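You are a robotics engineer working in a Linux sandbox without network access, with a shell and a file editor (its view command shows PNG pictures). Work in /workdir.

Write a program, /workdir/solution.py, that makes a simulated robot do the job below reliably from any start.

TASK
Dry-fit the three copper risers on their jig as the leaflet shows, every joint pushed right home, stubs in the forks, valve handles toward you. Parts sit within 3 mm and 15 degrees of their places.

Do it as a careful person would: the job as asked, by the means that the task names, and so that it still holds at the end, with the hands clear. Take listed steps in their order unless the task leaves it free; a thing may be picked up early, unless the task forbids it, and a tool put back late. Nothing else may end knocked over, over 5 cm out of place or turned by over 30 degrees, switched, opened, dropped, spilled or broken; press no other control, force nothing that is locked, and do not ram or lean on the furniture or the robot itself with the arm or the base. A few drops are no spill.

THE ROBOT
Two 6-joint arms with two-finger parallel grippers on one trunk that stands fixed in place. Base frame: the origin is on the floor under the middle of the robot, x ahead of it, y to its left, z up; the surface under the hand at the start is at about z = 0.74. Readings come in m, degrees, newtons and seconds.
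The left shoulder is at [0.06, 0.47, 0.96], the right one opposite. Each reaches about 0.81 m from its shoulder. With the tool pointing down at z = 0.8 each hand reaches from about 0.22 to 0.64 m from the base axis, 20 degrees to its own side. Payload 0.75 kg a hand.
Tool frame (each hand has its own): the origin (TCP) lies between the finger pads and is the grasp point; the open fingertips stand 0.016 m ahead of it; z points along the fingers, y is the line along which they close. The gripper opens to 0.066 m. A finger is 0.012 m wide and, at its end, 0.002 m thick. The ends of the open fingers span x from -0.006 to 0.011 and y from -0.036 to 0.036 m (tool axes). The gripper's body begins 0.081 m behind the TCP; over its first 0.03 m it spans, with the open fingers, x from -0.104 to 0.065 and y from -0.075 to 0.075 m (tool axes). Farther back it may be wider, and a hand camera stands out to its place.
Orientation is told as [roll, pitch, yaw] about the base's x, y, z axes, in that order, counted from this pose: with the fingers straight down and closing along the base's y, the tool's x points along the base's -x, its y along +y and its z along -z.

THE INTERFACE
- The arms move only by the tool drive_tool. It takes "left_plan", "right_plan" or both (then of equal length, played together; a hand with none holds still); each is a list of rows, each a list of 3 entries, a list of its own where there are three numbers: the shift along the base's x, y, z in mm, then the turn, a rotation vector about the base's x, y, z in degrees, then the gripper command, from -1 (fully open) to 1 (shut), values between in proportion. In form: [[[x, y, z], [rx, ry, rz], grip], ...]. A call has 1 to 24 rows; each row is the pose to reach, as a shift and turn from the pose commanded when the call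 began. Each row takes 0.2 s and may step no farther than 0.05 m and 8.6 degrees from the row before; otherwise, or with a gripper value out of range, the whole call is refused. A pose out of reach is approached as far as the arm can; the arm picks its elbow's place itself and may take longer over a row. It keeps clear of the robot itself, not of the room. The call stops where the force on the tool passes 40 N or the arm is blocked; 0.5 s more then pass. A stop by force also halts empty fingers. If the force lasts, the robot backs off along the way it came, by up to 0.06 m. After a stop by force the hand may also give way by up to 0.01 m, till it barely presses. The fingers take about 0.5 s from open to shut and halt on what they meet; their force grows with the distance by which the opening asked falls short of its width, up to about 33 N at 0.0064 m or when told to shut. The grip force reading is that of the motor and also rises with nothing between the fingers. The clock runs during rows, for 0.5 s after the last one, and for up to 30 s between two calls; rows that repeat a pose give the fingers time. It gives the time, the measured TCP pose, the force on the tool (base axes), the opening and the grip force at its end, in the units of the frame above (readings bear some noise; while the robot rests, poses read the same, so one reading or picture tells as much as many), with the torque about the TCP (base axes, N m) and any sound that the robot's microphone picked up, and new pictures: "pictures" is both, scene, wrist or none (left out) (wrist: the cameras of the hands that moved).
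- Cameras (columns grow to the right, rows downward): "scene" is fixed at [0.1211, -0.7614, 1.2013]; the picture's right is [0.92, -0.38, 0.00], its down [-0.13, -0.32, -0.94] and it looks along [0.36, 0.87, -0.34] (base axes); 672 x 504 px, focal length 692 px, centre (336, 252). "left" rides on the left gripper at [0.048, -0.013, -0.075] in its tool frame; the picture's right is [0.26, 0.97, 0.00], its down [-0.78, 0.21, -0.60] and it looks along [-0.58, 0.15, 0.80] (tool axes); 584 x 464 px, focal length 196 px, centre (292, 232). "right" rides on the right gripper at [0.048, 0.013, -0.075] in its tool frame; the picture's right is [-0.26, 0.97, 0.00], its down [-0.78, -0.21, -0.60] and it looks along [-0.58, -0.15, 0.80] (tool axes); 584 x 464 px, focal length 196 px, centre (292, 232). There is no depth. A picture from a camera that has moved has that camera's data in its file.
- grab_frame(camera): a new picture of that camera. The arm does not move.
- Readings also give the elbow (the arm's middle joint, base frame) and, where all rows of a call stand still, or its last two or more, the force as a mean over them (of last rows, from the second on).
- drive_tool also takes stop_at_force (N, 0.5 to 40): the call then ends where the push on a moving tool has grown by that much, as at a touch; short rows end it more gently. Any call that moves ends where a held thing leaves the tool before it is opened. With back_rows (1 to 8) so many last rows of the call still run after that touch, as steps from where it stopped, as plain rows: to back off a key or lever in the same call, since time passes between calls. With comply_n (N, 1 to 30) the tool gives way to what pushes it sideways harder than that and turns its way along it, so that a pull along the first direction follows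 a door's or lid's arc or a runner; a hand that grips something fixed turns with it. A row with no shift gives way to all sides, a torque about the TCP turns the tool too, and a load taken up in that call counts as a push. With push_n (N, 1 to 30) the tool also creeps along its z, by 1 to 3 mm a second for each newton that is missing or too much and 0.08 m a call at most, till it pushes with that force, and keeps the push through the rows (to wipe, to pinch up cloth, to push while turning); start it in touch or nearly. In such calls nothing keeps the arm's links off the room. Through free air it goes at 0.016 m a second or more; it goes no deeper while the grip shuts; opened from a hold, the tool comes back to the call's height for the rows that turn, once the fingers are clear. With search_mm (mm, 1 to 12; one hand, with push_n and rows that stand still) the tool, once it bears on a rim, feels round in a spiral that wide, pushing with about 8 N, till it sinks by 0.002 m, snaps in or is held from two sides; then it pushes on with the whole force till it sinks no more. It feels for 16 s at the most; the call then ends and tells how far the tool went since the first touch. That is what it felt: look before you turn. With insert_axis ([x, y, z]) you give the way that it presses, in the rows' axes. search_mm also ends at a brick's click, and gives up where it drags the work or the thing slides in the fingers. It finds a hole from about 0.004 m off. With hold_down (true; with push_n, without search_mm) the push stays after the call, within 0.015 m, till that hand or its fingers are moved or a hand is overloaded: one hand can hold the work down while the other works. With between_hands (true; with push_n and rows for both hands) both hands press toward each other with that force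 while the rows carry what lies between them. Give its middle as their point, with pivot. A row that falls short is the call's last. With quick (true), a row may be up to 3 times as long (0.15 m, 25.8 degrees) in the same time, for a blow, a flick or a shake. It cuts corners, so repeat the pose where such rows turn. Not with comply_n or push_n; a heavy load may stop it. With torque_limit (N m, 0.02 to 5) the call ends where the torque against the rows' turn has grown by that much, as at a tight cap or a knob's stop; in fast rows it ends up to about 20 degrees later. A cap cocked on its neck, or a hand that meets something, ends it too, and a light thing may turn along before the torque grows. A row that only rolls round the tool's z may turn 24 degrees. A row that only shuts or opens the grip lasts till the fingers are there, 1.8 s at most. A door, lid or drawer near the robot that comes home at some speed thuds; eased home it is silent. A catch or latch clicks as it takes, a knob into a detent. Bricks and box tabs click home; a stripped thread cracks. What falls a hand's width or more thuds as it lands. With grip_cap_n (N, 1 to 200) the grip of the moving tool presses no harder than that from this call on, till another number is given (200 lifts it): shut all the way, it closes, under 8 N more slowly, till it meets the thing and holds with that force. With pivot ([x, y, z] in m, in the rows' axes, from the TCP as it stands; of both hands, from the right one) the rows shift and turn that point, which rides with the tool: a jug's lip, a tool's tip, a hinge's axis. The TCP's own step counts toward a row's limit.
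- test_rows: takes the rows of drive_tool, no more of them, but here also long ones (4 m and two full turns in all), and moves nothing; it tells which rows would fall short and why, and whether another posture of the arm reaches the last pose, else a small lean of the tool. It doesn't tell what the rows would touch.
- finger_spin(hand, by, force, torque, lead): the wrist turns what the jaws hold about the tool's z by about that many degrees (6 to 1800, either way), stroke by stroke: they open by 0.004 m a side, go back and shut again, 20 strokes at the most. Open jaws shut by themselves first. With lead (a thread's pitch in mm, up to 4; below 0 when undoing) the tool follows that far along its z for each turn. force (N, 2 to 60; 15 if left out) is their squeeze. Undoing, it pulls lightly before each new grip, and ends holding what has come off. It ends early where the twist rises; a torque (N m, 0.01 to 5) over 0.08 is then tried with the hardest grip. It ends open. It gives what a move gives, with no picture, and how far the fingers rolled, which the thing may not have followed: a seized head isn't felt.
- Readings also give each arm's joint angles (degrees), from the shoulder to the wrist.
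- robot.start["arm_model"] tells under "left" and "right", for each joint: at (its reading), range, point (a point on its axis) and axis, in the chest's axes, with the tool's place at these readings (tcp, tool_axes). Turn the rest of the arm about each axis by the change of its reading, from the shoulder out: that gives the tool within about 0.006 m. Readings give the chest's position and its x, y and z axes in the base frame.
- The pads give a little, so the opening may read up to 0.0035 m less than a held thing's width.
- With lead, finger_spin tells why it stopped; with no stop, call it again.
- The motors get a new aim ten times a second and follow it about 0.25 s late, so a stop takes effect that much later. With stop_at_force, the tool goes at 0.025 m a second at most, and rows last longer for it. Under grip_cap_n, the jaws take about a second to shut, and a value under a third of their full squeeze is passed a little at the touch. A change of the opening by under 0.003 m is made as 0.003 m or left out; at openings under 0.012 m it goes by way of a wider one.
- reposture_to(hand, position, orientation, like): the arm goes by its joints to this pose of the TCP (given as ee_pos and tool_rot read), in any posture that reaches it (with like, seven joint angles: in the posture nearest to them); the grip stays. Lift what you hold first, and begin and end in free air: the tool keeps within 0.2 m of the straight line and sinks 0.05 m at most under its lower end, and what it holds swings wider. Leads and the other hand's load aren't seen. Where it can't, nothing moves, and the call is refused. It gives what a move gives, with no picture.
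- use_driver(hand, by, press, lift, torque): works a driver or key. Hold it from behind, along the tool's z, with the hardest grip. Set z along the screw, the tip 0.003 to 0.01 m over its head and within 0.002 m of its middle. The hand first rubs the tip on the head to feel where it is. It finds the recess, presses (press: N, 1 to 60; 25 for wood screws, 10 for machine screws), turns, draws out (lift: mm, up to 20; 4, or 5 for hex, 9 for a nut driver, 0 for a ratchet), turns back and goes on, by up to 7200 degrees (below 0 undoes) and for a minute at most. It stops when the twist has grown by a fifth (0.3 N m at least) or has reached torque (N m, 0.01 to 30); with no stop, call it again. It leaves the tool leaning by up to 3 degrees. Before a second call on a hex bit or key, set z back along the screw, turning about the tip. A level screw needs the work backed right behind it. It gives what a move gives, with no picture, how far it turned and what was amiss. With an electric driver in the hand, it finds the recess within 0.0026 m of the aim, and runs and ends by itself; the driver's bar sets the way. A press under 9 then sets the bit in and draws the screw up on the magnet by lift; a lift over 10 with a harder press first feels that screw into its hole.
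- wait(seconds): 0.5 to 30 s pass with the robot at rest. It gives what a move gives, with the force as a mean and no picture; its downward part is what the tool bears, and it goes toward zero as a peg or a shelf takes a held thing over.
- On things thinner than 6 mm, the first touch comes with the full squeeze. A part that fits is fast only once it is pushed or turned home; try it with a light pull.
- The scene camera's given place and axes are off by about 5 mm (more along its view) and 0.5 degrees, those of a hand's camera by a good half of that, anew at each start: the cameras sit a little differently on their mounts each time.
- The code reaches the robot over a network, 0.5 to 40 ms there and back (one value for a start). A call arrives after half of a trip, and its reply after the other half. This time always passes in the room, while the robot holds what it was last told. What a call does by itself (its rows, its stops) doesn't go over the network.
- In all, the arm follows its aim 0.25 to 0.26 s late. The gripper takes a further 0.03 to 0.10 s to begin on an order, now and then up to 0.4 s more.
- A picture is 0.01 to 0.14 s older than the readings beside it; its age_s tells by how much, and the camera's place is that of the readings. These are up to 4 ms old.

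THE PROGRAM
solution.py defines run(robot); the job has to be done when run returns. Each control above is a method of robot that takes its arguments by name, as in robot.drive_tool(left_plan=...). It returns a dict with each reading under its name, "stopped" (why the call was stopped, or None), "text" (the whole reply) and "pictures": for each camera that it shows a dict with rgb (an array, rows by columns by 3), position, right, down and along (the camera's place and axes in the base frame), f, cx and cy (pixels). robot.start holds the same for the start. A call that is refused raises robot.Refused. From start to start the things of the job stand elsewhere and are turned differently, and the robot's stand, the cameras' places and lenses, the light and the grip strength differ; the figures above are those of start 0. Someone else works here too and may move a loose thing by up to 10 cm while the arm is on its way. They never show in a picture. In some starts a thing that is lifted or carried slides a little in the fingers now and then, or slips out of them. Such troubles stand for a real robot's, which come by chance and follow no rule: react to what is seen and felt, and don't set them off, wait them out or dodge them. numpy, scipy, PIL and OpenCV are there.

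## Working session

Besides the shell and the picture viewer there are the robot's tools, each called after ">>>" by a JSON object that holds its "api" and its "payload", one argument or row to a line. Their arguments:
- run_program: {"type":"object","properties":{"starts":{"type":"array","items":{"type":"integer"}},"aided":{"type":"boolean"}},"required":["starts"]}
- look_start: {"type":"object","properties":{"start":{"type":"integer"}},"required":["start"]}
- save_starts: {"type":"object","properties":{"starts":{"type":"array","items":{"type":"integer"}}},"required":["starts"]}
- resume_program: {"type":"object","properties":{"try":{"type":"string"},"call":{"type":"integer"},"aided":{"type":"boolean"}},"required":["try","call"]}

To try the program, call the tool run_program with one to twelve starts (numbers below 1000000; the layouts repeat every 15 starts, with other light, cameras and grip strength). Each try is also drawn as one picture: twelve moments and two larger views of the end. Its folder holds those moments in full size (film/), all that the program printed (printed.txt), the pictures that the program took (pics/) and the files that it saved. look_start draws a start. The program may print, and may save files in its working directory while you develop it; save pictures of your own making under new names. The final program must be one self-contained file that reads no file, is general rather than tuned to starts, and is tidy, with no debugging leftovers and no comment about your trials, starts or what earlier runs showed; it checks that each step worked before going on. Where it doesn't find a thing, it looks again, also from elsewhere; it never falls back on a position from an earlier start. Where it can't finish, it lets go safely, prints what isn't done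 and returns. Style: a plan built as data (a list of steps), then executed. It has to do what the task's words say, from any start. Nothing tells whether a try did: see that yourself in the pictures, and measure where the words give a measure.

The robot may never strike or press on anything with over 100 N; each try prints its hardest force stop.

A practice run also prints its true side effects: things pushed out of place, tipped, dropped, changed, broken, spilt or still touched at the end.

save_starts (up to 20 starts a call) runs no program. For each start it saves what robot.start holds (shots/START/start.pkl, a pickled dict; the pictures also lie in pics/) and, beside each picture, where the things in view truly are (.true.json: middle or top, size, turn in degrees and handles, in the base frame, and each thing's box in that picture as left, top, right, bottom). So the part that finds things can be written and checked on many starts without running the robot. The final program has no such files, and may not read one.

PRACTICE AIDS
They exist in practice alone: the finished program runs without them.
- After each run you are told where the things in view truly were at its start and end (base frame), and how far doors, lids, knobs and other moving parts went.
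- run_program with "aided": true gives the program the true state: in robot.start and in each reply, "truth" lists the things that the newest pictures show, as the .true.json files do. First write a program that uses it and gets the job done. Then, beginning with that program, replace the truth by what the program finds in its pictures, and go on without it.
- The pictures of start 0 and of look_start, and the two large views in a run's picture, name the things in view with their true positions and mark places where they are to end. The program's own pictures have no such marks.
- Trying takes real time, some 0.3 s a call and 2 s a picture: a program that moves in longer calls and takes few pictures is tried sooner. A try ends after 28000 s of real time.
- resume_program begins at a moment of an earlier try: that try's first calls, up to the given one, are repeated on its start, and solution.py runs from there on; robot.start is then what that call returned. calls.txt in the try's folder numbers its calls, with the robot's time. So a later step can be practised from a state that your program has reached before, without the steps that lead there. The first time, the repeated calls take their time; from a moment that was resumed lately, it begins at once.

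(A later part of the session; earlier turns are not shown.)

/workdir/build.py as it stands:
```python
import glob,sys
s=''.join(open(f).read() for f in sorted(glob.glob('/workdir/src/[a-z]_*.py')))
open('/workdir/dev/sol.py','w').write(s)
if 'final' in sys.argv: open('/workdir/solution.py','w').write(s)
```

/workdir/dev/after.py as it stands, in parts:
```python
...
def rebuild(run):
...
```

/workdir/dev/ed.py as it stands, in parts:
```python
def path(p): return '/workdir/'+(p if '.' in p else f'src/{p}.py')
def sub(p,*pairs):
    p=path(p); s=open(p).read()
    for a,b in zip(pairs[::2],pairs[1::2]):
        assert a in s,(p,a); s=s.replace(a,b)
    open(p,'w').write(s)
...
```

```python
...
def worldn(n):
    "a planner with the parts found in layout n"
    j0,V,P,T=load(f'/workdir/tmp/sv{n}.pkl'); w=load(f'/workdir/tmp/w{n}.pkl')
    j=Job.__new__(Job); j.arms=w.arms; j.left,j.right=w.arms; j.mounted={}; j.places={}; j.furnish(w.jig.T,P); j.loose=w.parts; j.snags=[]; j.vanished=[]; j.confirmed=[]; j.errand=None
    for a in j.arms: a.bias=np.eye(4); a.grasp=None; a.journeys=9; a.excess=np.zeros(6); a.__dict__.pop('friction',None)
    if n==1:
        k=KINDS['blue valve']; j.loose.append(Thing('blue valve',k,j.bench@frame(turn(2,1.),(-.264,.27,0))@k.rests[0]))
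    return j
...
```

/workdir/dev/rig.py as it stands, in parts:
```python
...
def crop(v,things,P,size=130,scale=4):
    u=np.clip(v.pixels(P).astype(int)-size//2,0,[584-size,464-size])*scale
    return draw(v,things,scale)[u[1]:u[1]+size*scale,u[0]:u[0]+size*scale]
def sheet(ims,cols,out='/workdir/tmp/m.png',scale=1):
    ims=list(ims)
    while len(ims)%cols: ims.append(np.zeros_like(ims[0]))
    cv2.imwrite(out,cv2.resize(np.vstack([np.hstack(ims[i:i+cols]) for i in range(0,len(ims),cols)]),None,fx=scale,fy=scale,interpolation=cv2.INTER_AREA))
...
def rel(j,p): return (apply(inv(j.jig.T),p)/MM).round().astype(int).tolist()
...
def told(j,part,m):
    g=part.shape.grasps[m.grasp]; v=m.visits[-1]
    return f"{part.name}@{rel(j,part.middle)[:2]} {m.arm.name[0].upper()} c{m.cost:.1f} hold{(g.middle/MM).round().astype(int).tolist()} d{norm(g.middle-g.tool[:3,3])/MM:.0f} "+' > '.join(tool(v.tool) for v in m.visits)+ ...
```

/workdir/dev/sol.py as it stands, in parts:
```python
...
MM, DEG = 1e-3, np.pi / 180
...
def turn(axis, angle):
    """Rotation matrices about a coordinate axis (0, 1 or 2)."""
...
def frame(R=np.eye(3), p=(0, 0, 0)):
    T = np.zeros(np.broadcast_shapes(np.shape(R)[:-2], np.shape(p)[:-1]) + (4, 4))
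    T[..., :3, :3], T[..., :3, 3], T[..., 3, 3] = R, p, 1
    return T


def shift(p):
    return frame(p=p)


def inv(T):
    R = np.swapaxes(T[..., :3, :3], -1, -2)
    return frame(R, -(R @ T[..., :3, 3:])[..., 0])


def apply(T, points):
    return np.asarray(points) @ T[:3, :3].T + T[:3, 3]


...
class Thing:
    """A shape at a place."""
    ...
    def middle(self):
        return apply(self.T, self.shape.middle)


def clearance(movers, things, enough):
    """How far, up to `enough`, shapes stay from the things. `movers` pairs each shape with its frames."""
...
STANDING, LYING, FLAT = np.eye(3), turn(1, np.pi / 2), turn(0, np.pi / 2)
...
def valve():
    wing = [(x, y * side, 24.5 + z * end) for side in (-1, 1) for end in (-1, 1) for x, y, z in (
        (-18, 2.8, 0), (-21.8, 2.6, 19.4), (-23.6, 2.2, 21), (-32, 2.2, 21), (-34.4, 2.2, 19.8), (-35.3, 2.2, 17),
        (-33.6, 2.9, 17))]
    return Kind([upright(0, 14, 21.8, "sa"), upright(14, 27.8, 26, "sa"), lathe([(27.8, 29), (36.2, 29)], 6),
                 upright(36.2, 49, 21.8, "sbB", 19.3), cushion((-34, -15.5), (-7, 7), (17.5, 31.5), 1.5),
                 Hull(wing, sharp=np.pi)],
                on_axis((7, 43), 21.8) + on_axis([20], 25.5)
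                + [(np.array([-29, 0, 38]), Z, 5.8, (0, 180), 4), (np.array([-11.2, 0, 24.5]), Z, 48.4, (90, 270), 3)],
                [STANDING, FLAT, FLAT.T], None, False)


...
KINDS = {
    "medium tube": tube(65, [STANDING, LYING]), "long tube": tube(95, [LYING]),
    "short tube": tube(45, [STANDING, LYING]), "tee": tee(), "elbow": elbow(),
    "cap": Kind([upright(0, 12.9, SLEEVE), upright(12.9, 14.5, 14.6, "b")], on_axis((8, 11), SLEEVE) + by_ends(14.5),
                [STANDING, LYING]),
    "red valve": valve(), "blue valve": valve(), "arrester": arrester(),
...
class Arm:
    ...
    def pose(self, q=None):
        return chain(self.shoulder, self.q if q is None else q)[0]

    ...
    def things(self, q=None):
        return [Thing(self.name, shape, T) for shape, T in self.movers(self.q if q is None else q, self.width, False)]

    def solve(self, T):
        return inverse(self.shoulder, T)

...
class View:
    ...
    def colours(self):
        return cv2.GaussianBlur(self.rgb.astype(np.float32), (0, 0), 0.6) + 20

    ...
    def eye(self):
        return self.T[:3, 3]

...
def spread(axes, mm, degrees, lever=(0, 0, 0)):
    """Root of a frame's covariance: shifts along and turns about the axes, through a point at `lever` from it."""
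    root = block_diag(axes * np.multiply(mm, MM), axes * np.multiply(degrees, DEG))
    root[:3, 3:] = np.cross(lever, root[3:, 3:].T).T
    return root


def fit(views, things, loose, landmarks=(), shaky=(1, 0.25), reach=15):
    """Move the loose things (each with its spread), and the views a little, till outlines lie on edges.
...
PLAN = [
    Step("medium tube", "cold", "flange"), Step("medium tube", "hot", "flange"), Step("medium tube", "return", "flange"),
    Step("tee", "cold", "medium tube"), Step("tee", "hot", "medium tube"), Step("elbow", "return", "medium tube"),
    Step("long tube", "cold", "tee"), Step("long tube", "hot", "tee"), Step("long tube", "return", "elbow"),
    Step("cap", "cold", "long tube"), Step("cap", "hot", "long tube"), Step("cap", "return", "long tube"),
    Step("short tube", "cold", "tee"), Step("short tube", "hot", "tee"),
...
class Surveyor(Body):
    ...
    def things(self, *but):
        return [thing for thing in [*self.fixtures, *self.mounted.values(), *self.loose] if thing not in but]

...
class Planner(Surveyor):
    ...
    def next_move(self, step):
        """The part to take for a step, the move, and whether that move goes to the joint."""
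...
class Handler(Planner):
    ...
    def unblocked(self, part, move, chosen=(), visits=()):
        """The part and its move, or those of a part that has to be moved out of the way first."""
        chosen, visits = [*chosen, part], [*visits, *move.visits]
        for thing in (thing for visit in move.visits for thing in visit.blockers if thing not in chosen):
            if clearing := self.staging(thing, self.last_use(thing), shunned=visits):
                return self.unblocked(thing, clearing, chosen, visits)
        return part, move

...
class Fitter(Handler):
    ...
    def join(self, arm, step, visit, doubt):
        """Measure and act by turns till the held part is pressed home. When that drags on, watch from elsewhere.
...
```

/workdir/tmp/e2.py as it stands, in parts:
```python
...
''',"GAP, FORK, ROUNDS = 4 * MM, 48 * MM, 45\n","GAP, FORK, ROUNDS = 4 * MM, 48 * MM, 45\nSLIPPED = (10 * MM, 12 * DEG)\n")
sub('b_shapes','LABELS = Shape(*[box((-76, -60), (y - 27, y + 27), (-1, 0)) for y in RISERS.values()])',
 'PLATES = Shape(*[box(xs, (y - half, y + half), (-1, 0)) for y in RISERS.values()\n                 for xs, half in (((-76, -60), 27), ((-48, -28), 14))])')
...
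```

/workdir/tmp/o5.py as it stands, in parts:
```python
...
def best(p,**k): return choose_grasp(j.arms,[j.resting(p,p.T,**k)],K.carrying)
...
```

View /workdir/tmp/m.png

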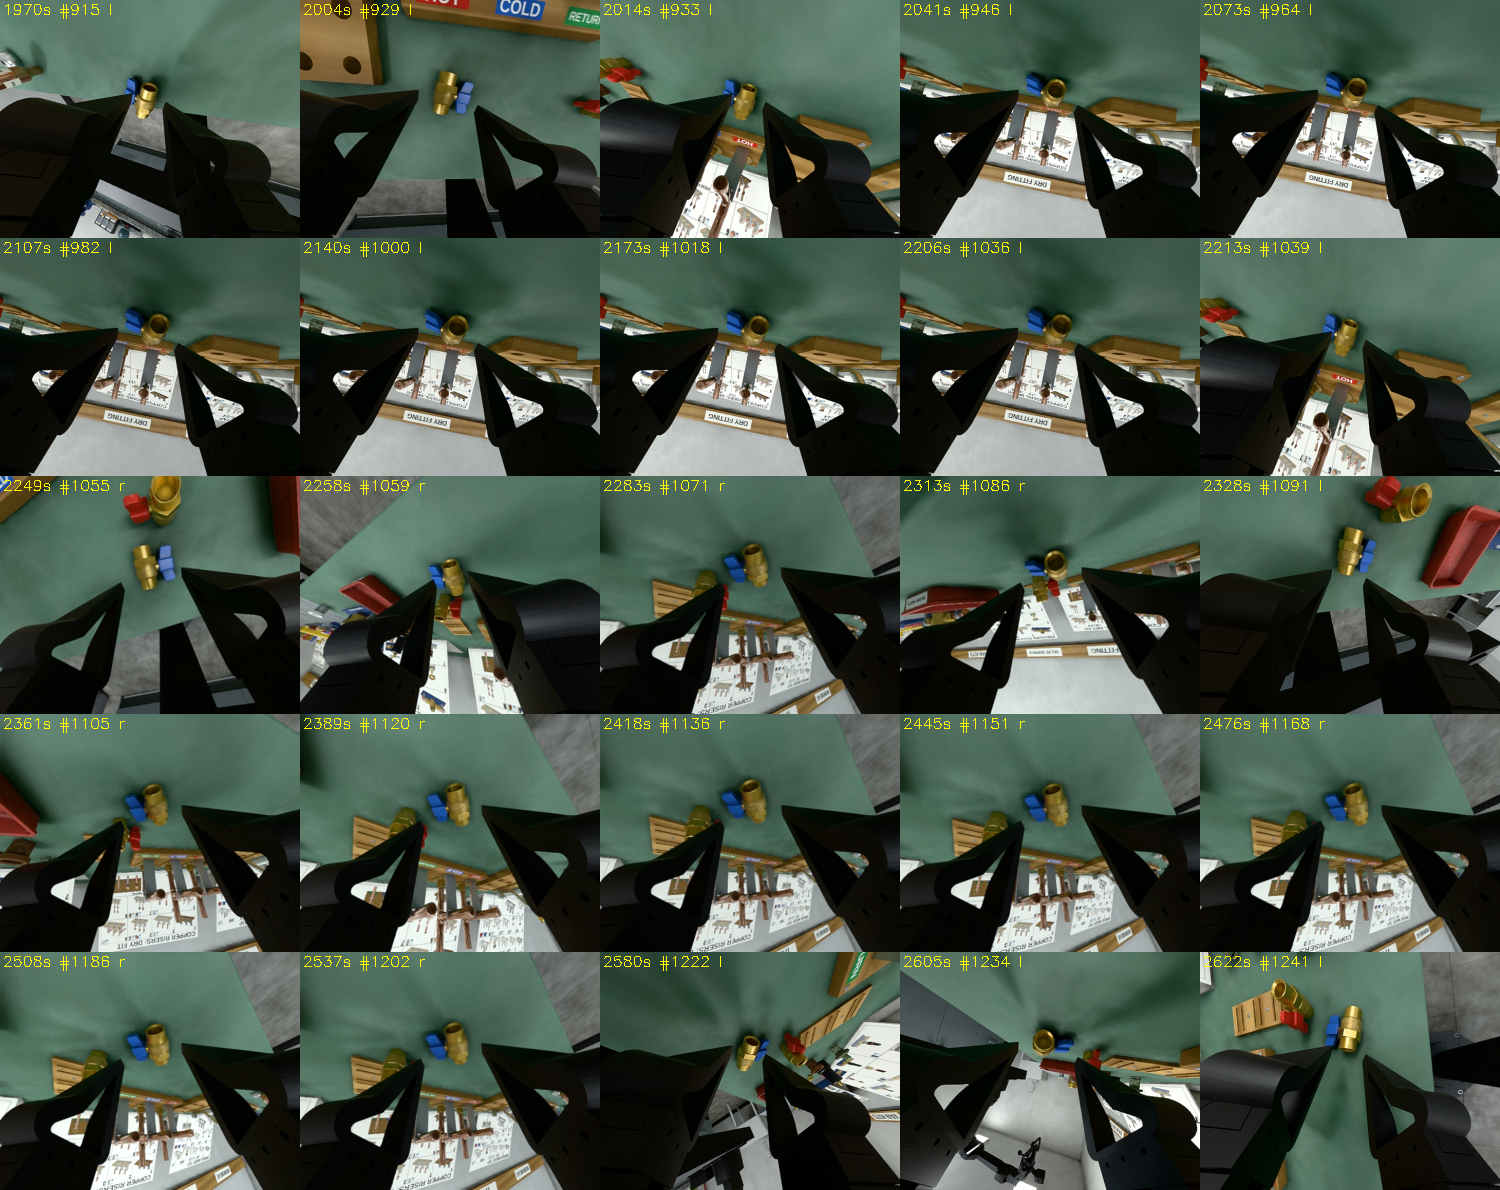

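```bash
cd /workdir; cat dev/ghost.py; cat tmp/p2.py; cat dev/rig.py; sed -n 95,167p src/a_base.py
```

```text
from rig import *
def worldn(n):
    "a planner with the parts found in layout n"
    j0,V,P,T=load(f'/workdir/tmp/sv{n}.pkl'); w=load(f'/workdir/tmp/w{n}.pkl')
    j=Job.__new__(Job); j.arms=w.arms; j.left,j.right=w.arms; j.mounted={}; j.places={}; j.furnish(w.jig.T,P); j.loose=w.parts; j.snags=[]; j.vanished=[]; j.confirmed=[]; j.errand=None
    for a in j.arms: a.bias=np.eye(4); a.grasp=None; a.journeys=9; a.excess=np.zeros(6); a.__dict__.pop('friction',None)
    if n==1:
        k=KINDS['blue valve']; j.loose.append(Thing('blue valve',k,j.bench@frame(turn(2,1.),(-.264,.27,0))@k.rests[0]))
    return j
def ghostly(j):
    j.rows=0; j.posts=[]
    def move(paths,pace=30*MM,free=True):
        for a,p in paths.items():
            j.rows+=len(a.schedule(np.atleast_2d(p),pace)[0])+2.5
            a.counted=np.atleast_2d(p)[-1]-a.offset; a.aim=a.counted-a.sag(a.counted)
            if a.held: a.held.T=a.pose()@a.grip
    def jaws(a,o): a.opening=o; a.width=o if o else j.w-.002
    grip=j.grip
    def g(arm,part,grasp,tool): j.w=part.shape.grasps.width[grasp]; grip(arm,part,grasp,tool); part.T=arm.pose()@arm.grip
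    def join(arm,step,visit,doubt):
        t=time.process_time(); j.watch(arm,step,visit); o=j.other(arm); w=o.camera()[:3,3]-visit.pose[:3,3]; w0=arm.camera()[:3,3]-visit.pose[:3,3]
        print(f'      watch d{norm(w)/MM:.0f} axis{angle_between(w,visit.pose[:3,2])/DEG:.0f} own{angle_between(w,w0)/DEG:.0f} {time.process_time()-t:.1f}s')
        j.slide(arm,shift(visit.way[1])@visit.tool); j.slide(arm,visit.tool); j.posts.append((step,arm.name,arm.q,arm.grip,visit.pose)); print('      q',(arm.q/DEG).round()); return "home"
    j.recover=lambda t:[j.stow(a) for a in j.arms if a.held]; j.move=move; j.ease=lambda a:None; j.push=lambda a,T,*x:j.slide(a,T); j.set_jaws=jaws; j.look=lambda a:None; j.sights=lambda *a:True; j.grip=g; j.join=join; j.fault=lambda *a:None; j.confirmed=[]; j.snags=[]; j.errand=None
    sol.fit=lambda *a,**k:None
    rt=sol.__dict__.setdefault('route0',sol.route); j.routes=Counter()
    def route(arm,goal,things,berth):
        t=time.process_time(); p=rt(arm,goal,things,berth); j.routes[round(berth/MM),p is not None]+=1; j.routes['t']+=time.process_time()-t; return p
    sol.route=route
    take=j.take
    def tk(part,m): print('    take',told(j,part,m),flush=True); take(part,m)
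    j.take=tk
import sys; sys.path.insert(0,'/workdir/dev')
from ghost import *
for n in map(int,sys.argv[1:]):
    j=worldn(n); ghostly(j); print('LAYOUT',n,j.jig.T[:2,3]); t0=t=time.process_time()
    while j.tow(): pass
    j.make_room(); print(f'  room {time.process_time()-t:.1f}s')
    for step in PLAN:
        if step==PLAN[6]: t=time.process_time(); j.make_room(); print(f'  room2 {time.process_time()-t:.1f}s')
        for k in range(3):
            t=time.process_time()
            try: j.mount(step); print('  ',step.riser,step.part,f'{time.process_time()-t:.1f}s',flush=True); break
            except Trouble as e:
                print('  TROUBLE',step,e,traceback.format_exc().count('\n'),[f.name for f in traceback.extract_tb(e.__traceback__)],flush=True)
                dump((j.arms,j.loose,j.mounted),f'/workdir/tmp/tr{n}.pkl')
                j.snags.append(j.errand)
                for a in j.arms:
                    if a.held: a.held.T=j.bench@shift((-.2,0,0))@a.held.shape.rests[0]; a.held=None
                    a.counted=PARK-a.offset
        else: j.mounted[step.key]=Thing(step.part,KINDS[step.part],j.places[step.key])
    pickle.dump(j.posts,open(f'/workdir/tmp/posts{n}.pkl','wb')); print('DONE',n,f'cpu {time.process_time()-t0:.0f} sim {j.rows*.2:.0f}',dict(j.routes))
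import pickle,sys,time,traceback,os
import numpy as np, cv2
import sol
from sol import *
np.set_printoptions(suppress=True,linewidth=220,precision=2)
SHAPES={**KINDS,**{k:v for k,v in vars(sol).items() if isinstance(v,Shape)},**{f'n{i}':v for i,v in enumerate(NEIGHBOURS)},'f0':FINGERS[0],'f1':FINGERS[1]}
NAMES={id(v):k for k,v in SHAPES.items()}
def dump(o,f):
    class P(pickle.Pickler):
        def persistent_id(s,x): return 'robot' if isinstance(x,Spy) else NAMES.get(id(x))
    with open(f,'wb') as h: P(h).dump(o)
def load(f,robot=None):
    class U(pickle.Unpickler):
        def persistent_load(s,k): return robot if k=='robot' else SHAPES.get(k,PLINTH)
    with open(f,'rb') as h: o=U(h).load()
    for x in (o if isinstance(o,tuple) else [o]):
        if isinstance(x,Body): x.robot=robot; x.__dict__.setdefault('snags',[]); x.__dict__.setdefault('vanished',[]); [(a.__dict__.setdefault('gauge',.02),a.__dict__.setdefault('journeys',20)) for a in x.arms]; x.__dict__.setdefault('errand',None)
    return o
def _state(v): return {k:x for k,x in v.__dict__.items() if k not in('tones','unscreened','colours')}
Thing.landmark=property(lambda t:t.name in('jig','flange'),lambda t,v:None)
View.__getstate__=_state
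class Spy:
    "logs every call"
    def __init__(s,robot):
        s.robot=robot; s.Refused=robot.Refused; s.start=robot.start; s.t0=time.time()
        s.n=0; s.last=s.start; s.seen=s.start.get('truth',[]); s.out=open('exp.txt','w'); s.log=[]
    def __getattr__(s,name):
        def call(**k):
            r=getattr(s.robot,name)(**k); s.n+=1; s.seen=r.get('truth') or s.seen
            s.log.append((name,k,{a:b for a,b in r.items() if a!='pictures'}))
            if 'left_ee_pos' in r: s.last=r
            snd=[l for l in r['text'].split('\n') if any(w in l for w in ('sound','click','thud','heard','stopped','reach','left the'))]
            if snd: s.say('   !!',snd)
            return r
        return call
    def say(s,*a): print(f'[{s.n} {time.time()-s.t0:.0f}s]',*a,file=s.out,flush=True)
    def truth(s,name,p):
        T=[t for t in s.seen if name in t['name']]
        if not T: return None
        t=min(T,key=lambda t:np.linalg.norm(np.array(t['centre'])-p)); return t['centre'],t['tilt'],t['yaw']
    def save(s,o,name): dump(o,f'{name}.pkl'); s.say('checkpoint',name)
    def close(s): pickle.dump(s.log,open('log.pkl','wb')); s.out.close()
def draw(v,things,scale=2,col=(0,255,255)):
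    im=cv2.resize(v.rgb[...,::-1],None,fx=scale,fy=scale,interpolation=cv2.INTER_CUBIC)
    for t in things:
        e=(t.landmark or isinstance(t.shape,Kind)) and v.edges(t,things,1,1.5*MM)
        if e:
            for u in ((v.pixels(e[0])+.5)*scale).astype(int): im[u[1],u[0]]=col
    return im
def crop(v,things,P,size=130,scale=4):
    u=np.clip(v.pixels(P).astype(int)-size//2,0,[584-size,464-size])*scale
    return draw(v,things,scale)[u[1]:u[1]+size*scale,u[0]:u[0]+size*scale]
def sheet(ims,cols,out='/workdir/tmp/m.png',scale=1):
    ims=list(ims)
    while len(ims)%cols: ims.append(np.zeros_like(ims[0]))
    cv2.imwrite(out,cv2.resize(np.vstack([np.hstack(ims[i:i+cols]) for i in range(0,len(ims),cols)]),None,fx=scale,fy=scale,interpolation=cv2.INTER_AREA))
def full(v,things,scale=1.3):
    im=cv2.resize(v.rgb[...,::-1],None,fx=scale,fy=scale,interpolation=cv2.INTER_CUBIC)
    for t in things:
        e=(t.landmark or isinstance(t.shape,Kind)) and v.edges(t,things,1,2.5*MM)
        if e:
            for u in ((v.pixels(e[0])+.5)*scale).astype(int): im[u[1]:u[1]+2,u[0]:u[0]+2]=(255,255,0) if t.landmark else (255,0,255)
    return im
def rel(j,p): return (apply(inv(j.jig.T),p)/MM).round().astype(int).tolist()
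def tool(T):
    z=T[:3,2]; az=np.arctan2(z[1],z[0]); tilt=np.arccos(-z[2]); R=leaning(az,tilt,0).T@T[:3,:3]
    return f"az{az/DEG:.0f}/t{tilt/DEG:.0f}/r{np.arctan2(R[1,0],R[0,0])/DEG:.0f}"
def told(j,part,m):
    g=part.shape.grasps[m.grasp]; v=m.visits[-1]
    return f"{part.name}@{rel(j,part.middle)[:2]} {m.arm.name[0].upper()} c{m.cost:.1f} hold{(g.middle/MM).round().astype(int).tolist()} d{norm(g.middle-g.tool[:3,3])/MM:.0f} "+' > '.join(tool(v.tool) for v in m.visits)+(f' STAGE{rel(j,apply(v.pose,part.shape.middle))}' if len(v.way)<=2 else '')+''.join(f' BLOCK {b.name}' for v in m.visits for b in v.blockers)


def placed(T, points):
    """Points carried by frames, one frame to each point."""
    return (T[..., :3, :3] @ np.asarray(points)[..., None])[..., 0] + T[..., :3, 3]


def twisted(T, x):
    """T shifted by x[:3] and turned about its own origin by x[3:]."""
    return frame(from_rotvec(x[3:]) @ T[:3, :3], T[:3, 3] + x[:3])


def twist_between(A, B):
    return np.r_[B[:3, 3] - A[:3, 3], to_rotvec(B[:3, :3] @ A[:3, :3].T)]


def angle_between(a, b):
    return np.arccos(np.clip((unit(a) * unit(b)).sum(-1), -1, 1))


def swing(a, b):
    """The least rotation that takes direction a to direction b."""
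    return from_rotvec(unit(np.cross(a, b)) * angle_between(a, b)[..., None])


def grid(*axes):
    return [a.ravel() for a in np.meshgrid(*axes, indexing="ij")]


def leaning(azimuth, tilt, roll):
    """Tool axes that lean from straight down toward an azimuth. Roll 0 has the camera under the fingers."""
    return turn(2, azimuth) @ turn(1, -tilt) @ np.diag([-1.0, 1, -1]) @ turn(2, roll)


# ---------------------------------------------------------------- arm kinematics

UPPER, FORE, HAND, CRANK = np.hypot(0.3, 0.06), 0.3, 0.1997, np.arctan2(0.06, 0.3)
TOOL_AXES = turn(1, np.pi / 2)
LOWEST = np.radians([-120, -80, 20, -171, 12, -171])
HIGHEST = np.radians([120, 69.5, 165, 171, 120, 171])


def chain(shoulder, q):
    """Tool frame, and a point and the direction of each joint's axis."""
    q = np.moveaxis(q, -1, 0)
    waist = turn(2, q[0])
    elbow = shoulder + (waist @ turn(1, q[1] + CRANK))[..., 2] * UPPER
    fore = waist @ turn(1, q[1] + q[2] - np.pi / 2) @ turn(0, q[3])
    wrist = elbow + fore[..., 0] * FORE
    hand = fore @ turn(1, q[4]) @ turn(0, q[5])
    base = shoulder + 0 * elbow
    points = np.stack([base, base, elbow, wrist, wrist, wrist], -2)
    axes = np.stack([waist[..., 2], waist[..., 1], waist[..., 1], fore[..., 0], fore[..., 1], hand[..., 0]], -2)
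    return frame(hand @ TOOL_AXES, wrist + hand[..., 0] * HAND), points, axes


def inverse(shoulder, T):
    """Joint angles for tool frames, with the wrist bent the positive way; NaN out of reach."""
    w = T[..., :3, 3] - T[..., :3, 2] * HAND - shoulder
    cosine = (norm(w) ** 2 - UPPER ** 2 - FORE ** 2) / (2 * UPPER * FORE)
    bend = np.arccos(np.where(np.abs(cosine) < 1, cosine, np.nan))
    waist = np.arctan2(w[..., 1], w[..., 0])
    lift = np.arctan2(norm(w[..., :2]), w[..., 2]) - np.arctan2(FORE * np.sin(bend), UPPER + FORE * cosine)
    M = turn(1, np.pi / 2 - lift - bend) @ turn(2, -waist) @ T[..., :3, :3] @ TOOL_AXES.T
    return np.stack([waist, lift - CRANK, bend + CRANK, np.arctan2(M[..., 1, 0], -M[..., 2, 0]),
                     np.arccos(M[..., 0, 0].clip(-1, 1)), np.arctan2(M[..., 0, 1], M[..., 0, 2])], -1)


def strain(q):
    """How awkward postures are: 0 well inside the joints' ranges, infinite outside."""
    room = np.nan_to_num(np.minimum(q - LOWEST, HIGHEST - q), nan=-1) / DEG
    cost = (np.clip(1 - room / [20, 15, 30, 15, 15, 15], 0, 1) ** 2).sum(-1)
    return np.where(room.min(-1) > 0, cost, np.inf)
```

```bash
cd /workdir; cat > tmp/a2.py <<E
import sys; sys.path.insert(0,'/workdir/dev')
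from after import *
import glob
for run in sys.argv[1:]:
    j,view,I,G=rebuild(run)
    pr=[(float(l.split()[0]),l.split('s: ')[1].strip()) for l in open(f'/workdir/runs/{run}/printed.txt') if 's: mount' in l]
    out=[]
    for k,(t,name) in enumerate(pr):
        t1=pr[k+1][0] if k+1<len(pr) else 1e9
        idx=[i for i in range(len(G)-1) if t+1<G[i][1]<=t1+1 and G[i+1][0]==G[i][0]+1 and G[i+1][1]-G[i][1]<.2]
        if not idx: continue
        idx=idx[:-1] or idx
        q=np.array([view(i).counted for i in idx[:8]])/DEG
        out.append(f"{name.split()[1][:4]}{name.split()[-2][0]}:{np.nanmin(q[:,2]):.0f}-{np.nanmax(q[:,2]):.0f}({len(idx)})")
    print(run,' '.join(out),flush=True)
E
OMP_NUM_THREADS=1 timeout 500 python3 tmp/a2.py 056_start110 056_start108 056_start109 053_start104 2>&1 | tail
```

```text
056_start110 medic:36-41(4) medih:55-59(4) medir:45-48(6) teec:39-45(4) teeh:44-45(9) elbor:65-66(4) longc:51-54(4) longh:66-72(10) longr:52-56(4) capc:65-71(4) caph:93-97(29) capr:65-73(4) shorc:57-58(4) shorh:66-67(4)
056_start108 medic:53-53(4) medih:55-57(4) medir:82-84(4) teec:67-68(4) teeh:68-70(4) elbor:74-77(4) longc:57-62(30) longh:55-58(8) longr:64-67(4) capc:94-97(4) caph:75-79(4) capr:111-115(5) shorc:83-85(4) shorh:75-76(4) bluec:18-42(44)
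056_start109 medic:35-40(5) medih:55-56(4) medir:56-60(4) teec:52-54(5) teeh:47-53(4) elbor:78-80(4) longc:55-59(4) longh:68-71(4) longr:54-62(12) capc:63-68(4) caph:91-95(8) capr:90-95(4) shorc:53-57(4) shorh:71-73(4) bluec:40-44(4) redh:37-42(5) arrec:52-53(4) arreh:66-67(4)
053_start104 medic:51-53(4) medih:53-54(4) medir:62-63(4) teec:51-56(4) teeh:55-56(4) elbor:61-83(5) elbor:59-61(4) longc:44-53(5) longh:66-67(4) longr:61-66(16) longr:54-59(4) capc:65-70(4) caph:86-90(4) capr:49-56(4) shorc:57-60(8) shorh:70-72(4) bluec:32-42(4) redh:60-62(7) arrec:49-57(8) arreh:70-74(33)
```

```bash
cd /workdir; cat > tmp/a3.py <<E
import sys; sys.path.insert(0,'/workdir/dev')
from after import *
j,view,I,G=rebuild('056_start110'); k=KINDS['blue valve']; ims=[]
def ground(v,u):
    d=v.T[:3,:3]@np.r_[(np.array(u)-v.centre)/v.focus,1]; return v.eye+d*(j.bench[2,3]+.013-v.eye[2])/d[2]
def blob(v):
    t=v.tones; m=((t[...,2]<-.4)&(v.colours.sum(-1)>150)).astype(np.uint8); m[:60]=0; m[260:]=0; m[:,:200]=0; m[:,400:]=0
    n,l,s,c=cv2.connectedComponentsWithStats(m); return c[1+s[1:,4].argmax()]
for ns in ((929,933),(1055,1059),(1086,1091),(1234,1241),(915,)):
    V=[view(I[n],.033) for n in ns]; p=ground(V[-1],blob(V[-1])); best=[]
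    for r in (1,2):
        for yaw in range(0,360,20):
            T=frame(turn(2,yaw*DEG))@k.rests[r]; h=apply(T,(-.028,0,.0245)); T=shift(np.r_[(p-h)[:2],j.bench[2,3]])@T
            part=Thing('blue valve',k,T)
            for _ in range(2): s=fit(V,[],{part:spread(np.eye(3),(4,4,2),(8,8,8),part.middle-part.T[:3,3])},shaky=(.5,.1))[part]
            best.append((s,r,yaw,part))
    best.sort(key=lambda b:-b[0])
    for s,r,yaw,part in best[:3]:
        print(ns,f'{s:.2f}',r,yaw,'up in part',part.T[2,:3].round(2),'mid',(part.middle/MM).round(1),'low',((apply(inv(j.bench)@part.T,k.skin)[:,2]).min()/MM).round(1))
    ims+=[crop(v,[best[0][3]],best[0][3].middle,110,3) for v in V]
sheet(ims,5)
E
OMP_NUM_THREADS=1 timeout 550 python3 tmp/a3.py
```

```text
(929, 933) 0.68 1 60 up in part [0.2  0.98 0.05] mid [486.4 118.1 752.8] low 0.7
(929, 933) 0.51 2 60 up in part [ 0.12 -0.99 -0.09] mid [486.5 118.  754.4] low 0.1
(929, 933) 0.48 2 80 up in part [-0.1  -0.99 -0.09] mid [486.2 117.8 756.9] low 0.0
(1055, 1059) 0.59 1 60 up in part [0.22 0.97 0.01] mid [431.7 -73.5 752.7] low 1.0
(1055, 1059) 0.58 1 80 up in part [0.22 0.98 0.01] mid [431.5 -73.4 752.9] low 1.2
(1055, 1059) 0.46 2 80 up in part [ 0.06 -0.99  0.1 ] mid [430.8 -73.6 752. ] low -1.4
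(1086, 1091) 0.65 1 80 up in part [0.23 0.97 0.01] mid [430.9 -65.4 752.9] low 1.2
(1086, 1091) 0.65 1 100 up in part [0.23 0.97 0.01] mid [430.8 -65.4 752.9] low 1.3
(1086, 1091) 0.50 2 80 up in part [ 0.22 -0.98 -0.01] mid [430.5 -65.7 752.9] low 1.1
(1234, 1241) 0.58 1 180 up in part [0.19 0.98 0.06] mid [433.8 -67.8 751.6] low -0.3
(1234, 1241) 0.57 1 160 up in part [0.2  0.98 0.06] mid [433.5 -67.8 751.7] low -0.0
(1234, 1241) 0.49 2 160 up in part [ 0.19 -0.98 -0.04] mid [436.6 -67.2 752.1] low -0.5
(915,) 0.68 1 240 up in part [ 0.22  0.98 -0.  ] mid [357.9 116.2 753.3] low 1.9
(915,) 0.51 2 240 up in part [ 0.22 -0.98 -0.01] mid [358.6 116.5 753.9] low 2.3
(915,) 0.37 2 180 up in part [-0.04 -0.93 -0.38] mid [352.1 128.6 754.4] low -5.0
```

View /workdir/tmp/m.png

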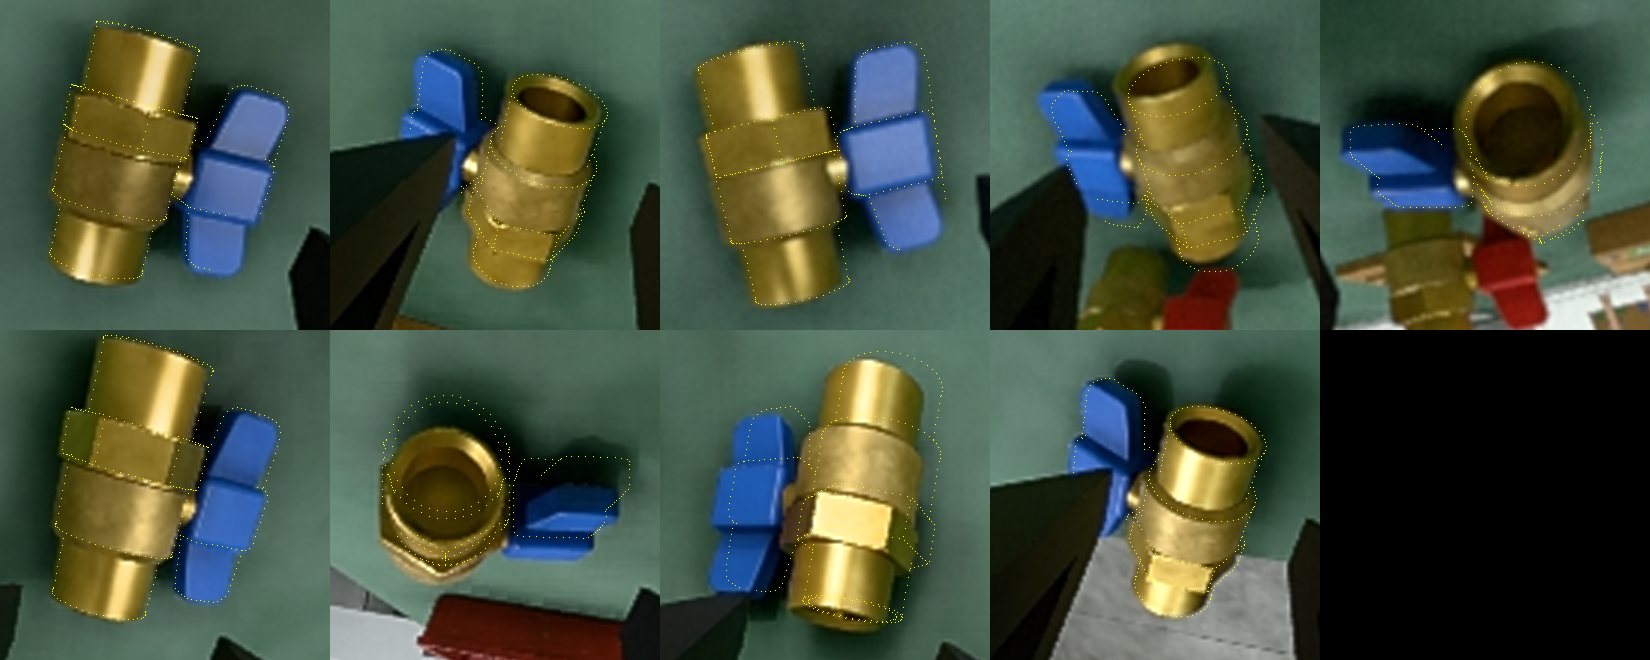

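```bash
cd /workdir; cat dev/ed.py; python3 - <<E
import sys; sys.path.insert(0,'dev')
from ed import *
sub('b_shapes','[STANDING, FLAT, FLAT.T], None, False)','[STANDING, FLAT @ turn(2, 12 * DEG), FLAT.T @ turn(2, -12 * DEG)], None, False)')
E
python3 build.py; cat > tmp/f1.py <<E
"f1.py seed count names: fetch parts from odd rests"
import sys; sys.path.insert(0,'/workdir/dev')
from ghost import *
seed,count=map(int,sys.argv[1:3]); names=sys.argv[3].split(','); L=list(map(int,sys.argv[4].split(',')))
for c in range(seed,seed+count):
    r=np.random.default_rng(c); n=L[c%len(L)]; j=worldn(n); name=names[r.integers(len(names))].replace('_',' ')
    steps=[s for s in PLAN if s.part==name]; step=steps[r.integers(len(steps))]
    for s in PLAN[:PLAN.index(step)]:
        p=min((p for p in j.loose if p.name==s.part),key=lambda p:-p.middle[0]); j.loose.remove(p); p.T=j.places[s.key]; j.mounted[s.key]=p
    same=[p for p in j.loose if p.name==name]; part=same[0]; j.loose=[p for p in j.loose if p not in same]; k=part.shape
    for _ in range(999):
        i=r.integers(len(k.rests)) if len(k.rests)<2 else r.integers(1,len(k.rests)) if k.round or 'valve' in name else 0
        part.T=j.bench@frame(turn(2,r.uniform(0,6.3)),(r.uniform(-.29,-.09),r.uniform(-.22,.25),0))@k.rests[i]
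        if clearance([(k,part.T[None])],j.things()[1:],.02)[0]>.004: break
    j.loose.append(part); t=time.process_time(); print('CASE',c,'L',n,j.jig.T[:2,3],step,rel(j,part.middle),'rest',i,'z',part.T[:3,2],flush=True)
    try:
        for it in range(7):
            wanted,move,direct=j.next_move(step); p,move=j.unblocked(wanted,move); v=move.visits[-1]
            print('    ',told(j,p,move),'up',v.pose[2,:3],'elbow',[int(move.arm.solve(x.tool)[2]/DEG) for x in move.visits],flush=True)
            if direct and p is wanted: print(f'  OK {it} {time.process_time()-t:.0f}s'); break
            p.T=v.pose
        else: print('  LOOP')
    except Trouble as e: print('  TROUBLE',e)
E
(OMP_NUM_THREADS=1 timeout 200 python3 tmp/f1.py 0 8 blue_valve,red_valve 5,9,3,0 > tmp/o1.txt 2>&1 &  OMP_NUM_THREADS=1 timeout 200 python3 tmp/f1.py 8 8 blue_valve,red_valve 5,9,3,0 > tmp/o2.txt 2>&1; wait); cat tmp/o1.txt tmp/o2.txt | cut -c1-190
```

```text
def path(p): return '/workdir/'+(p if '.' in p else f'src/{p}.py')
def sub(p,*pairs):
    p=path(p); s=open(p).read()
    for a,b in zip(pairs[::2],pairs[1::2]):
        assert a in s,(p,a); s=s.replace(a,b)
    open(p,'w').write(s)
def between(p,a,b,new):
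    p=path(p); s=open(p).read(); i=s.index(a); k=s.index(b,i) if b else len(s)
    open(p,'w').write(s[:i]+new+s[k:])
CASE 0 L 5 [0.65 0.06] red valve of the hot riser [-282, -212, -6] rest 2 z [-0.99 -0.14 -0.01]
  TROUBLE a red valve lies where no hand can take it
CASE 1 L 9 [ 0.64 -0.06] blue valve of the cold riser [-261, 226, -6] rest 2 z [ 0.3   0.95 -0.  ]
     arrester@[-177, 229] L c3.9 hold[0, 0, 42] d2 az-1/t30/r179 > az-140/t30/r-179 up [ 0. -0.  1.] elbow [102, 62]
     blue valve@[-261, 226] L c22.6 hold[0, 0, 43] d12 az-147/t27/r137 > az-41/t70/r0 up [-0.  0.  1.] elbow [86, 83]
     blue valve@[-160, 0] R c5.6 hold[0, 0, 20] d8 az-11/t50/r-0 > az109/t50/r-0 up [0. 0. 1.] elbow [75, 73]
     blue valve@[-160, -80] R c4.9 hold[0, 0, 20] d2 az-26/t50/r-0 > az14/t50/r-0 up [ 0. -0.  1.] elbow [81, 45]
  OK 3 4s
CASE 2 L 3 [ 0.54 -0.05] red valve of the hot riser [-252, -194, -6] rest 1 z [-0.99  0.11  0.  ]
     red valve@[-252, -194] R c8.1 hold[0, 0, 7] d12 az114/t21/r119 > az51/t20/r119 up [0.21 0.98 0.  ] elbow [128, 71]
     red valve@[-210, 130] L c7.0 hold[-11, 0, 24] d12 az-160/t12/r89 > az-90/t90/r-0 up [-0.  0.  1.] elbow [83, 71]
  OK 1 0s
CASE 3 L 0 [0.55 0.  ] red valve of the hot riser [-130, 54, -6] rest 1 z [ 1.   -0.08 -0.  ]
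     red valve@[-130, 54] L c11.0 hold[0, 0, 7] d12 az-33/t34/r-33 > az-118/t35/r-33 up [0.2  0.98 0.  ] elbow [104, 89]
     red valve@[-170, 80] L c7.7 hold[-11, 0, 24] d12 az-1/t12/r89 > az-90/t90/r-0 up [-0. -0.  1.] elbow [88, 76]
  OK 1 1s
CASE 4 L 5 [0.65 0.06] red valve of the hot riser [-263, 14, -6] rest 1 z [-0.87  0.49 -0.01]
     red valve@[-263, 14] L c11.4 hold[-11, 0, 24] d12 az-77/t16/r131 > az-89/t80/r0 up [ 0.01 -0.    1.  ] elbow [90, 40]
  OK 0 0s
CASE 5 L 9 [ 0.64 -0.06] red valve of the hot riser [-187, -86, -6] rest 2 z [0.93 0.36 0.  ]
  TROUBLE a red valve lies where no hand can take it
CASE 6 L 3 [ 0.54 -0.05] blue valve of the cold riser [-216, -44, -6] rest 2 z [-0.83 -0.56  0.  ]
     blue valve@[-216, -44] R c9.9 hold[-11, 0, 24] d12 az85/t16/r52 > az91/t80/r-180 up [-0.  0.  1.] elbow [104, 72]
  OK 0 0s
CASE 7 L 0 [0.55 0.  ] red valve of the hot riser [-135, -114, -6] rest 2 z [ 0.59  0.81 -0.  ]
  TROUBLE a red valve lies where no hand can take it
CASE 8 L 5 [0.65 0.06] red valve of the hot riser [-226, 151, -6] rest 1 z [-0.05 -1.   -0.  ]
     red valve@[-226, 151] L c10.6 hold[-11, 0, 24] d12 az36/t16/r128 > az-89/t80/r0 up [ 0.01 -0.    1.  ] elbow [99, 40]
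  OK 0 2s
CASE 9 L 9 [ 0.64 -0.06] blue valve of the cold riser [-203, 8, -6] rest 2 z [-0.16  0.99 -0.  ]
  TROUBLE a blue valve lies where no hand can take it
CASE 10 L 3 [ 0.54 -0.05] red valve of the hot riser [-261, 130, -6] rest 1 z [-0.38 -0.92  0.  ]
     red valve@[-261, 130] R c6.3 hold[0, 0, 43] d12 az96/t35/r-147 > az101/t60/r0 up [ 0. -0.  1.] elbow [87, 87]
     red valve@[-210, 130] L c4.6 hold[0, 0, 20] d2 az-140/t40/r-0 > az1/t40/r0 up [-0.  0.  1.] elbow [86, 49]
  OK 1 1s
CASE 11 L 0 [0.55 0.  ] blue valve of the cold riser [-170, -207, -6] rest 1 z [-0.01  1.   -0.  ]
     blue valve@[-170, -207] R c5.9 hold[0, 0, 43] d12 az-70/t43/r-154 > az-40/t50/r-0 up [-0.  0.  1.] elbow [81, 56]
     blue valve@[-160, -70] R c4.2 hold[0, 0, 20] d8 az95/t50/r0 > az15/t50/r-0 up [-0. -0.  1.] elbow [99, 59]
  OK 1 0s
CASE 12 L 5 [0.65 0.06] red valve of the hot riser [-252, -136, -6] rest 1 z [-0.3  -0.95 -0.  ]
     red valve@[-252, -136] R c12.3 hold[0, 0, 43] d12 az112/t26/r43 > az50/t27/r43 up [ 0.21  0.98 -0.01] elbow [89, 47]
     red valve@[-160, 20] L c5.4 hold[0, 0, 43] d12 az31/t44/r-154 > az-79/t50/r1 up [ 0.01 -0.    1.  ] elbow [53, 96]
     red valve@[-160, 70] L c3.5 hold[0, 0, 20] d2 az25/t50/r-0 > az-14/t50/r0 up [ 0.01 -0.    1.  ] elbow [77, 68]
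  OK 2 1s
CASE 13 L 9 [ 0.64 -0.06] red valve of the hot riser [-128, -97, -6] rest 2 z [0.79 0.62 0.  ]
  TROUBLE a red valve lies where no hand can take it
CASE 14 L 3 [ 0.54 -0.05] blue valve of the cold riser [-138, 117, -6] rest 1 z [-0.32  0.95  0.  ]
     blue valve@[-138, 117] L c16.2 hold[0, 0, 43] d12 az-11/t20/r62 > az72/t20/r63 up [0.21 0.98 0.  ] elbow [94, 70]
     blue valve@[-210, 130] L c15.0 hold[-11, 0, 24] d12 az-40/t15/r-51 > az-90/t80/r180 up [-0.  0.  1.] elbow [103, 54]
  OK 1 2s
CASE 15 L 0 [0.55 0.  ] red valve of the hot riser [-221, -199, -6] rest 2 z [ 0.91  0.42 -0.  ]
     red valve@[-221, -199] R c5.2 hold[0, 0, 43] d12 az177/t35/r147 > az40/t60/r-0 up [ 0. -0.  1.] elbow [83, 92]
     red valve@[-160, 70] L c3.7 hold[0, 0, 20] d2 az-80/t40/r-0 > az-0/t40/r-0 up [-0. -0.  1.] elbow [103, 66]
  OK 1 1s
```

```bash
cd /workdir; sed -n 1,150p src/b_shapes.py; grep -h -B1 -A3 -E "left the tool|slipped" runs/05[0-6]*/printed.txt | cut -c1-110 | head -90
```

```text
# ---------------------------------------------------------------- solids
# A solid tells its distance from points, whether it hides them, its surface, and its outline as seen from an eye.

GLINT = 0.2 * MM  # polished sides mirror what lies behind them, and so look this much thinner


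class Rod:
    """A cylinder from a to b. `lines` names its visible edges: s sides, a and b rims, A and B bores."""

    def __init__(self, a, b, diameter, lines="sab", bore=0):
        self.a, self.b, self.lines = np.array(a) * MM, np.array(b) * MM, lines
        self.radius, self.bore, self.length = diameter * MM / 2, bore * MM / 2, norm(self.b - self.a)
        self.axis = unit(self.b - self.a)
        self.across = np.linalg.svd(self.axis[None])[2][1:]
        self.corners = np.vstack([end + self.radius * self.ring(1, 0.4) for end in (self.a, self.b)])

    def ring(self, radius, step):
        t = np.linspace(0, 2 * np.pi, max(8, int(2 * np.pi * radius / step)), endpoint=False)
        return np.c_[np.cos(t), np.sin(t)] @ self.across

    def surface(self, step):
        ring = self.ring(self.radius, step)
        return np.vstack([c + self.radius * ring for c in np.linspace(self.a, self.b, int(self.length / step) + 2)]
                         + [c + self.radius / 2 * ring[::2] for c in (self.a, self.b)])

    def distance(self, points):
        d = points - self.a
        along = d @ self.axis
        side = np.sqrt(np.maximum(np.einsum("ij,ij->i", d, d) - along ** 2, 0)) - self.radius
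        end = np.abs(along - self.length / 2) - self.length / 2
        return np.minimum(np.maximum(side, end), 0) + np.sqrt(np.maximum(side, 0) ** 2 + np.maximum(end, 0) ** 2)

    def hides(self, points, eye, grow):
        o, d = points - self.a, eye - points
        o_along, d_along = o @ self.axis, d @ self.axis + 1e-12
        o, d = o - o_along[..., None] * self.axis, d - d_along[..., None] * self.axis
        a, b, c = (d * d).sum(-1) + 1e-15, (o * d).sum(-1), (o * o).sum(-1) - (self.radius + grow) ** 2
        root = np.sqrt(np.maximum(b * b - a * c, 0))
        t0, t1 = (-grow - o_along) / d_along, (self.length + grow - o_along) / d_along
        enter = np.maximum((-b - root) / a, np.minimum(t0, t1))
        leave = np.minimum((-b + root) / a, np.maximum(t0, t1))
        return np.maximum(enter, 0) < np.minimum(leave, 1)

    def outline(self, eye, step):
        """Pairs of points on the edges and the edges' directions there."""
        toward = eye - self.a - (eye - self.a) @ self.axis * self.axis
        if "s" in self.lines and norm(toward) > 1.2 * self.radius:
            c, toward = self.radius / norm(toward), unit(toward)
            n = max(2, int(self.length / step))
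            spine = self.a + np.outer((np.arange(n) + 0.5) / n, self.b - self.a)
            for sign in (1, -1):
                out = c * toward + sign * np.sqrt(1 - c * c) * np.cross(self.axis, toward)
                yield spine + (self.radius - GLINT) * out, np.tile(self.axis, (n, 1))
        for key in self.lines.replace("s", ""):
            radius = self.radius if key.islower() else self.bore
            ring = self.ring(radius, step)
            yield (self.a if key in "aA" else self.b) + radius * ring, np.cross(self.axis, ring)


class Hull:
    """The convex hull of some corners. It shows its sharp edges and its silhouette."""

    def __init__(self, corners, lines=True, sharp=40 * DEG):
        self.corners, self.lines = np.array(corners, float) * MM, lines
        hull = ConvexHull(self.corners)
        self.planes, self.faces = np.unique(hull.equations.round(7), axis=0), self.corners[hull.simplices]
        folds = [(np.delete(hull.simplices[i], k), (i, j)) for i, others in enumerate(hull.neighbors)
                 for k, j in enumerate(others) if i < j and hull.equations[i, :3] @ hull.equations[j, :3] < 0.999]
        ends, sides = np.moveaxis(folds, 1, 0)
        self.edges, self.sides = self.corners[ends], hull.equations[sides]
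        self.sharp = angle_between(self.sides[:, 0, :3], self.sides[:, 1, :3]) > sharp

    def surface(self, step):
        u, v = grid(*[np.linspace(0, 1, int(2 * np.ptp(self.corners, axis=0).max() / step) + 2)] * 2)
        points = np.vstack([self.corners] + [np.linspace(a, b, 60) for a, b in self.edges]
                           + [np.c_[u, v, 1 - u - v][u + v <= 1] @ face for face in self.faces])
        return points[np.unique((points / step).round(), axis=0, return_index=True)[1]]

    def distance(self, points):
        return (self.planes[:, :3] @ points.T + self.planes[:, 3:]).max(0)

    def hides(self, points, eye, grow):
        height = points @ self.planes[:, :3].T + self.planes[:, 3] - grow
        slope = (eye - points) @ self.planes[:, :3].T + 1e-12
        t = -height / slope
        return np.where(slope < 0, t, 0).max(-1).clip(0) < np.where(slope > 0, t, 1).min(-1).clip(max=1)

    def outline(self, eye, step):
        for a, b in self.edges[self.sharp | ((self.sides @ np.r_[eye, 1]).prod(1) < 0)] if self.lines else ():
            n = round(norm(b - a) / step)
            if n:
                yield a + np.outer((np.arange(n) + 0.5) / n, b - a), np.tile(unit(b - a), (n, 1))


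def box(xs, ys, zs, lines=True):
    return Hull(list(itertools.product(xs, ys, zs)), lines)


def cushion(xs, ys, zs, radius):
    """A box with rounded edges."""
    inner = np.array(list(itertools.product(*[(low + radius, high - radius) for low, high in (xs, ys, zs)])))
    ball = unit(np.array([d for d in itertools.product((-1.0, 0, 1), repeat=3) if 0 < np.count_nonzero(d) < 3]))
    return Hull((inner[:, None] + radius * ball).reshape(-1, 3), sharp=np.pi)


def upright(z0, z1, diameter, lines="sab", bore=0):
    return Rod((0, 0, z0), (0, 0, z1), diameter, lines, bore)


def lathe(profile, sides=16):
    """A smooth solid through rings given as (height, diameter)."""
    return Hull([turn(2, 2 * np.pi * i / sides) @ (0, d / 2, z) for z, d in profile for i in range(sides)], sharp=55 * DEG)


class Shape:
    """A union of solids. When it moves, points `step` mm apart stand for it and keep `pad` mm of extra room."""

    def __init__(self, *solids, step=4, pad=0):
        self.solids, self.step, self.pad = solids, step * MM, pad * MM
        corners = np.vstack([s.corners for s in solids])
        self.middle, self.half = (corners.min(0) + corners.max(0)) / 2, np.ptp(corners, axis=0) / 2

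    @cached_property
    def skin(self):
        points = np.vstack([s.surface(self.step) for s in self.solids])
        return points[self.distance(points) > -0.5 * MM]

    @cached_property
    def bunches(self):
        bunches = [self.skin]
        while len(bunches[0]) > 20:
            bunches = [half for b in bunches for half in np.array_split(b[b[:, np.ptp(b, axis=0).argmax()].argsort()], 2)]
        return np.array([np.resize(b, (20, 3)) for b in bunches])

    def distance(self, points):
        return np.min([s.distance(points) for s in self.solids], axis=0)

    def hides(self, T, points, eye, grow):
        back = inv(T)
        points, eye = apply(back, points), apply(back, eye)
        near = norm(np.cross(self.middle - eye, unit(points - eye))) < norm(self.half) + 3 * MM
        if near.any():
            eye = np.broadcast_to(eye, points.shape)[near]
            near[near] = np.any([s.hides(points[near], eye, grow) for s in self.solids], axis=0)
        return near

    def outline(self, T, eye, step):
        eye = apply(inv(T), eye)
Trouble: stopped in row 10 (right hand): the held thing left the tool; the commanded pose is now the measured 
Trouble: the long tube of the hot riser does not go in.
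Trouble: a long tube lies where no hand can take it.
Trouble: a long tube lies where no hand can take it.
--
Trouble: stopped in row 8 (left hand): the held thing left the tool; the commanded pose is now the measured on
Trouble: stopped in row 9 (left hand): the held thing left the tool; the commanded pose is now the measured on
Trouble: no tee is to be found.
Trouble: no tee is to be found.
Trouble: no tee is to be found.
--
Trouble: a blue valve is not where it was.
Trouble: stopped in row 2 (right hand): the held thing left the tool; the commanded pose is now the measured o
undone 0 []
--
 505 s: mount tee of the hot riser
 563 s: Trouble: stopped in row 9 (left hand): the held thing left the tool; the commanded pose is now the mea
 604 s: make_room
 604 s: mount tee of the hot riser
 667 s: mount elbow of the return riser
--
1463 s: mount long tube of the return riser
1490 s: Trouble: stopped in row 8 (right hand): the held thing left the tool; the commanded pose is now the me
1540 s: make_room
1540 s: mount long tube of the return riser
1608 s: mount cap of the cold riser
--
 775 s: mount long tube of the cold riser
 816 s: Trouble: stopped in row 9 (right hand): the held thing left the tool; the commanded pose is now the me
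 850 s: make_room
 850 s: mount long tube of the cold riser
 928 s: mount long tube of the hot riser
--
1181 s: mount long tube of the return riser
1198 s: Trouble: stopped in row 7 (right hand): the held thing left the tool; the commanded pose is now the me
1235 s: make_room
1235 s: mount long tube of the return riser
1295 s: mount cap of the cold riser
--
1318 s: mount blue valve of the cold riser
1345 s: Trouble: stopped in row 19 (right hand): the held thing left the tool; the commanded pose is now the m
1382 s: make_room
1382 s: mount blue valve of the cold riser
1461 s: Trouble: something is in the way at the joint
--
 596 s: mount tee of the hot riser
 668 s: Trouble: stopped in row 7 (left hand): the held thing left the tool; the commanded pose is now the mea
 866 s: make_room
 866 s: mount tee of the hot riser
 866 s: Trouble: no tee is to be found
--
1283 s: mount tee of the hot riser
1319 s: Trouble: stopped in row 7 (right hand): the held thing left the tool; the commanded pose is now the me
1372 s: make_room
1372 s: mount tee of the hot riser
1439 s: mount elbow of the return riser
```

```bash
cd /workdir; python3 tmp/seq.py 056_start110 532 130 845 1440 1520 30 8
```

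```text
42
```

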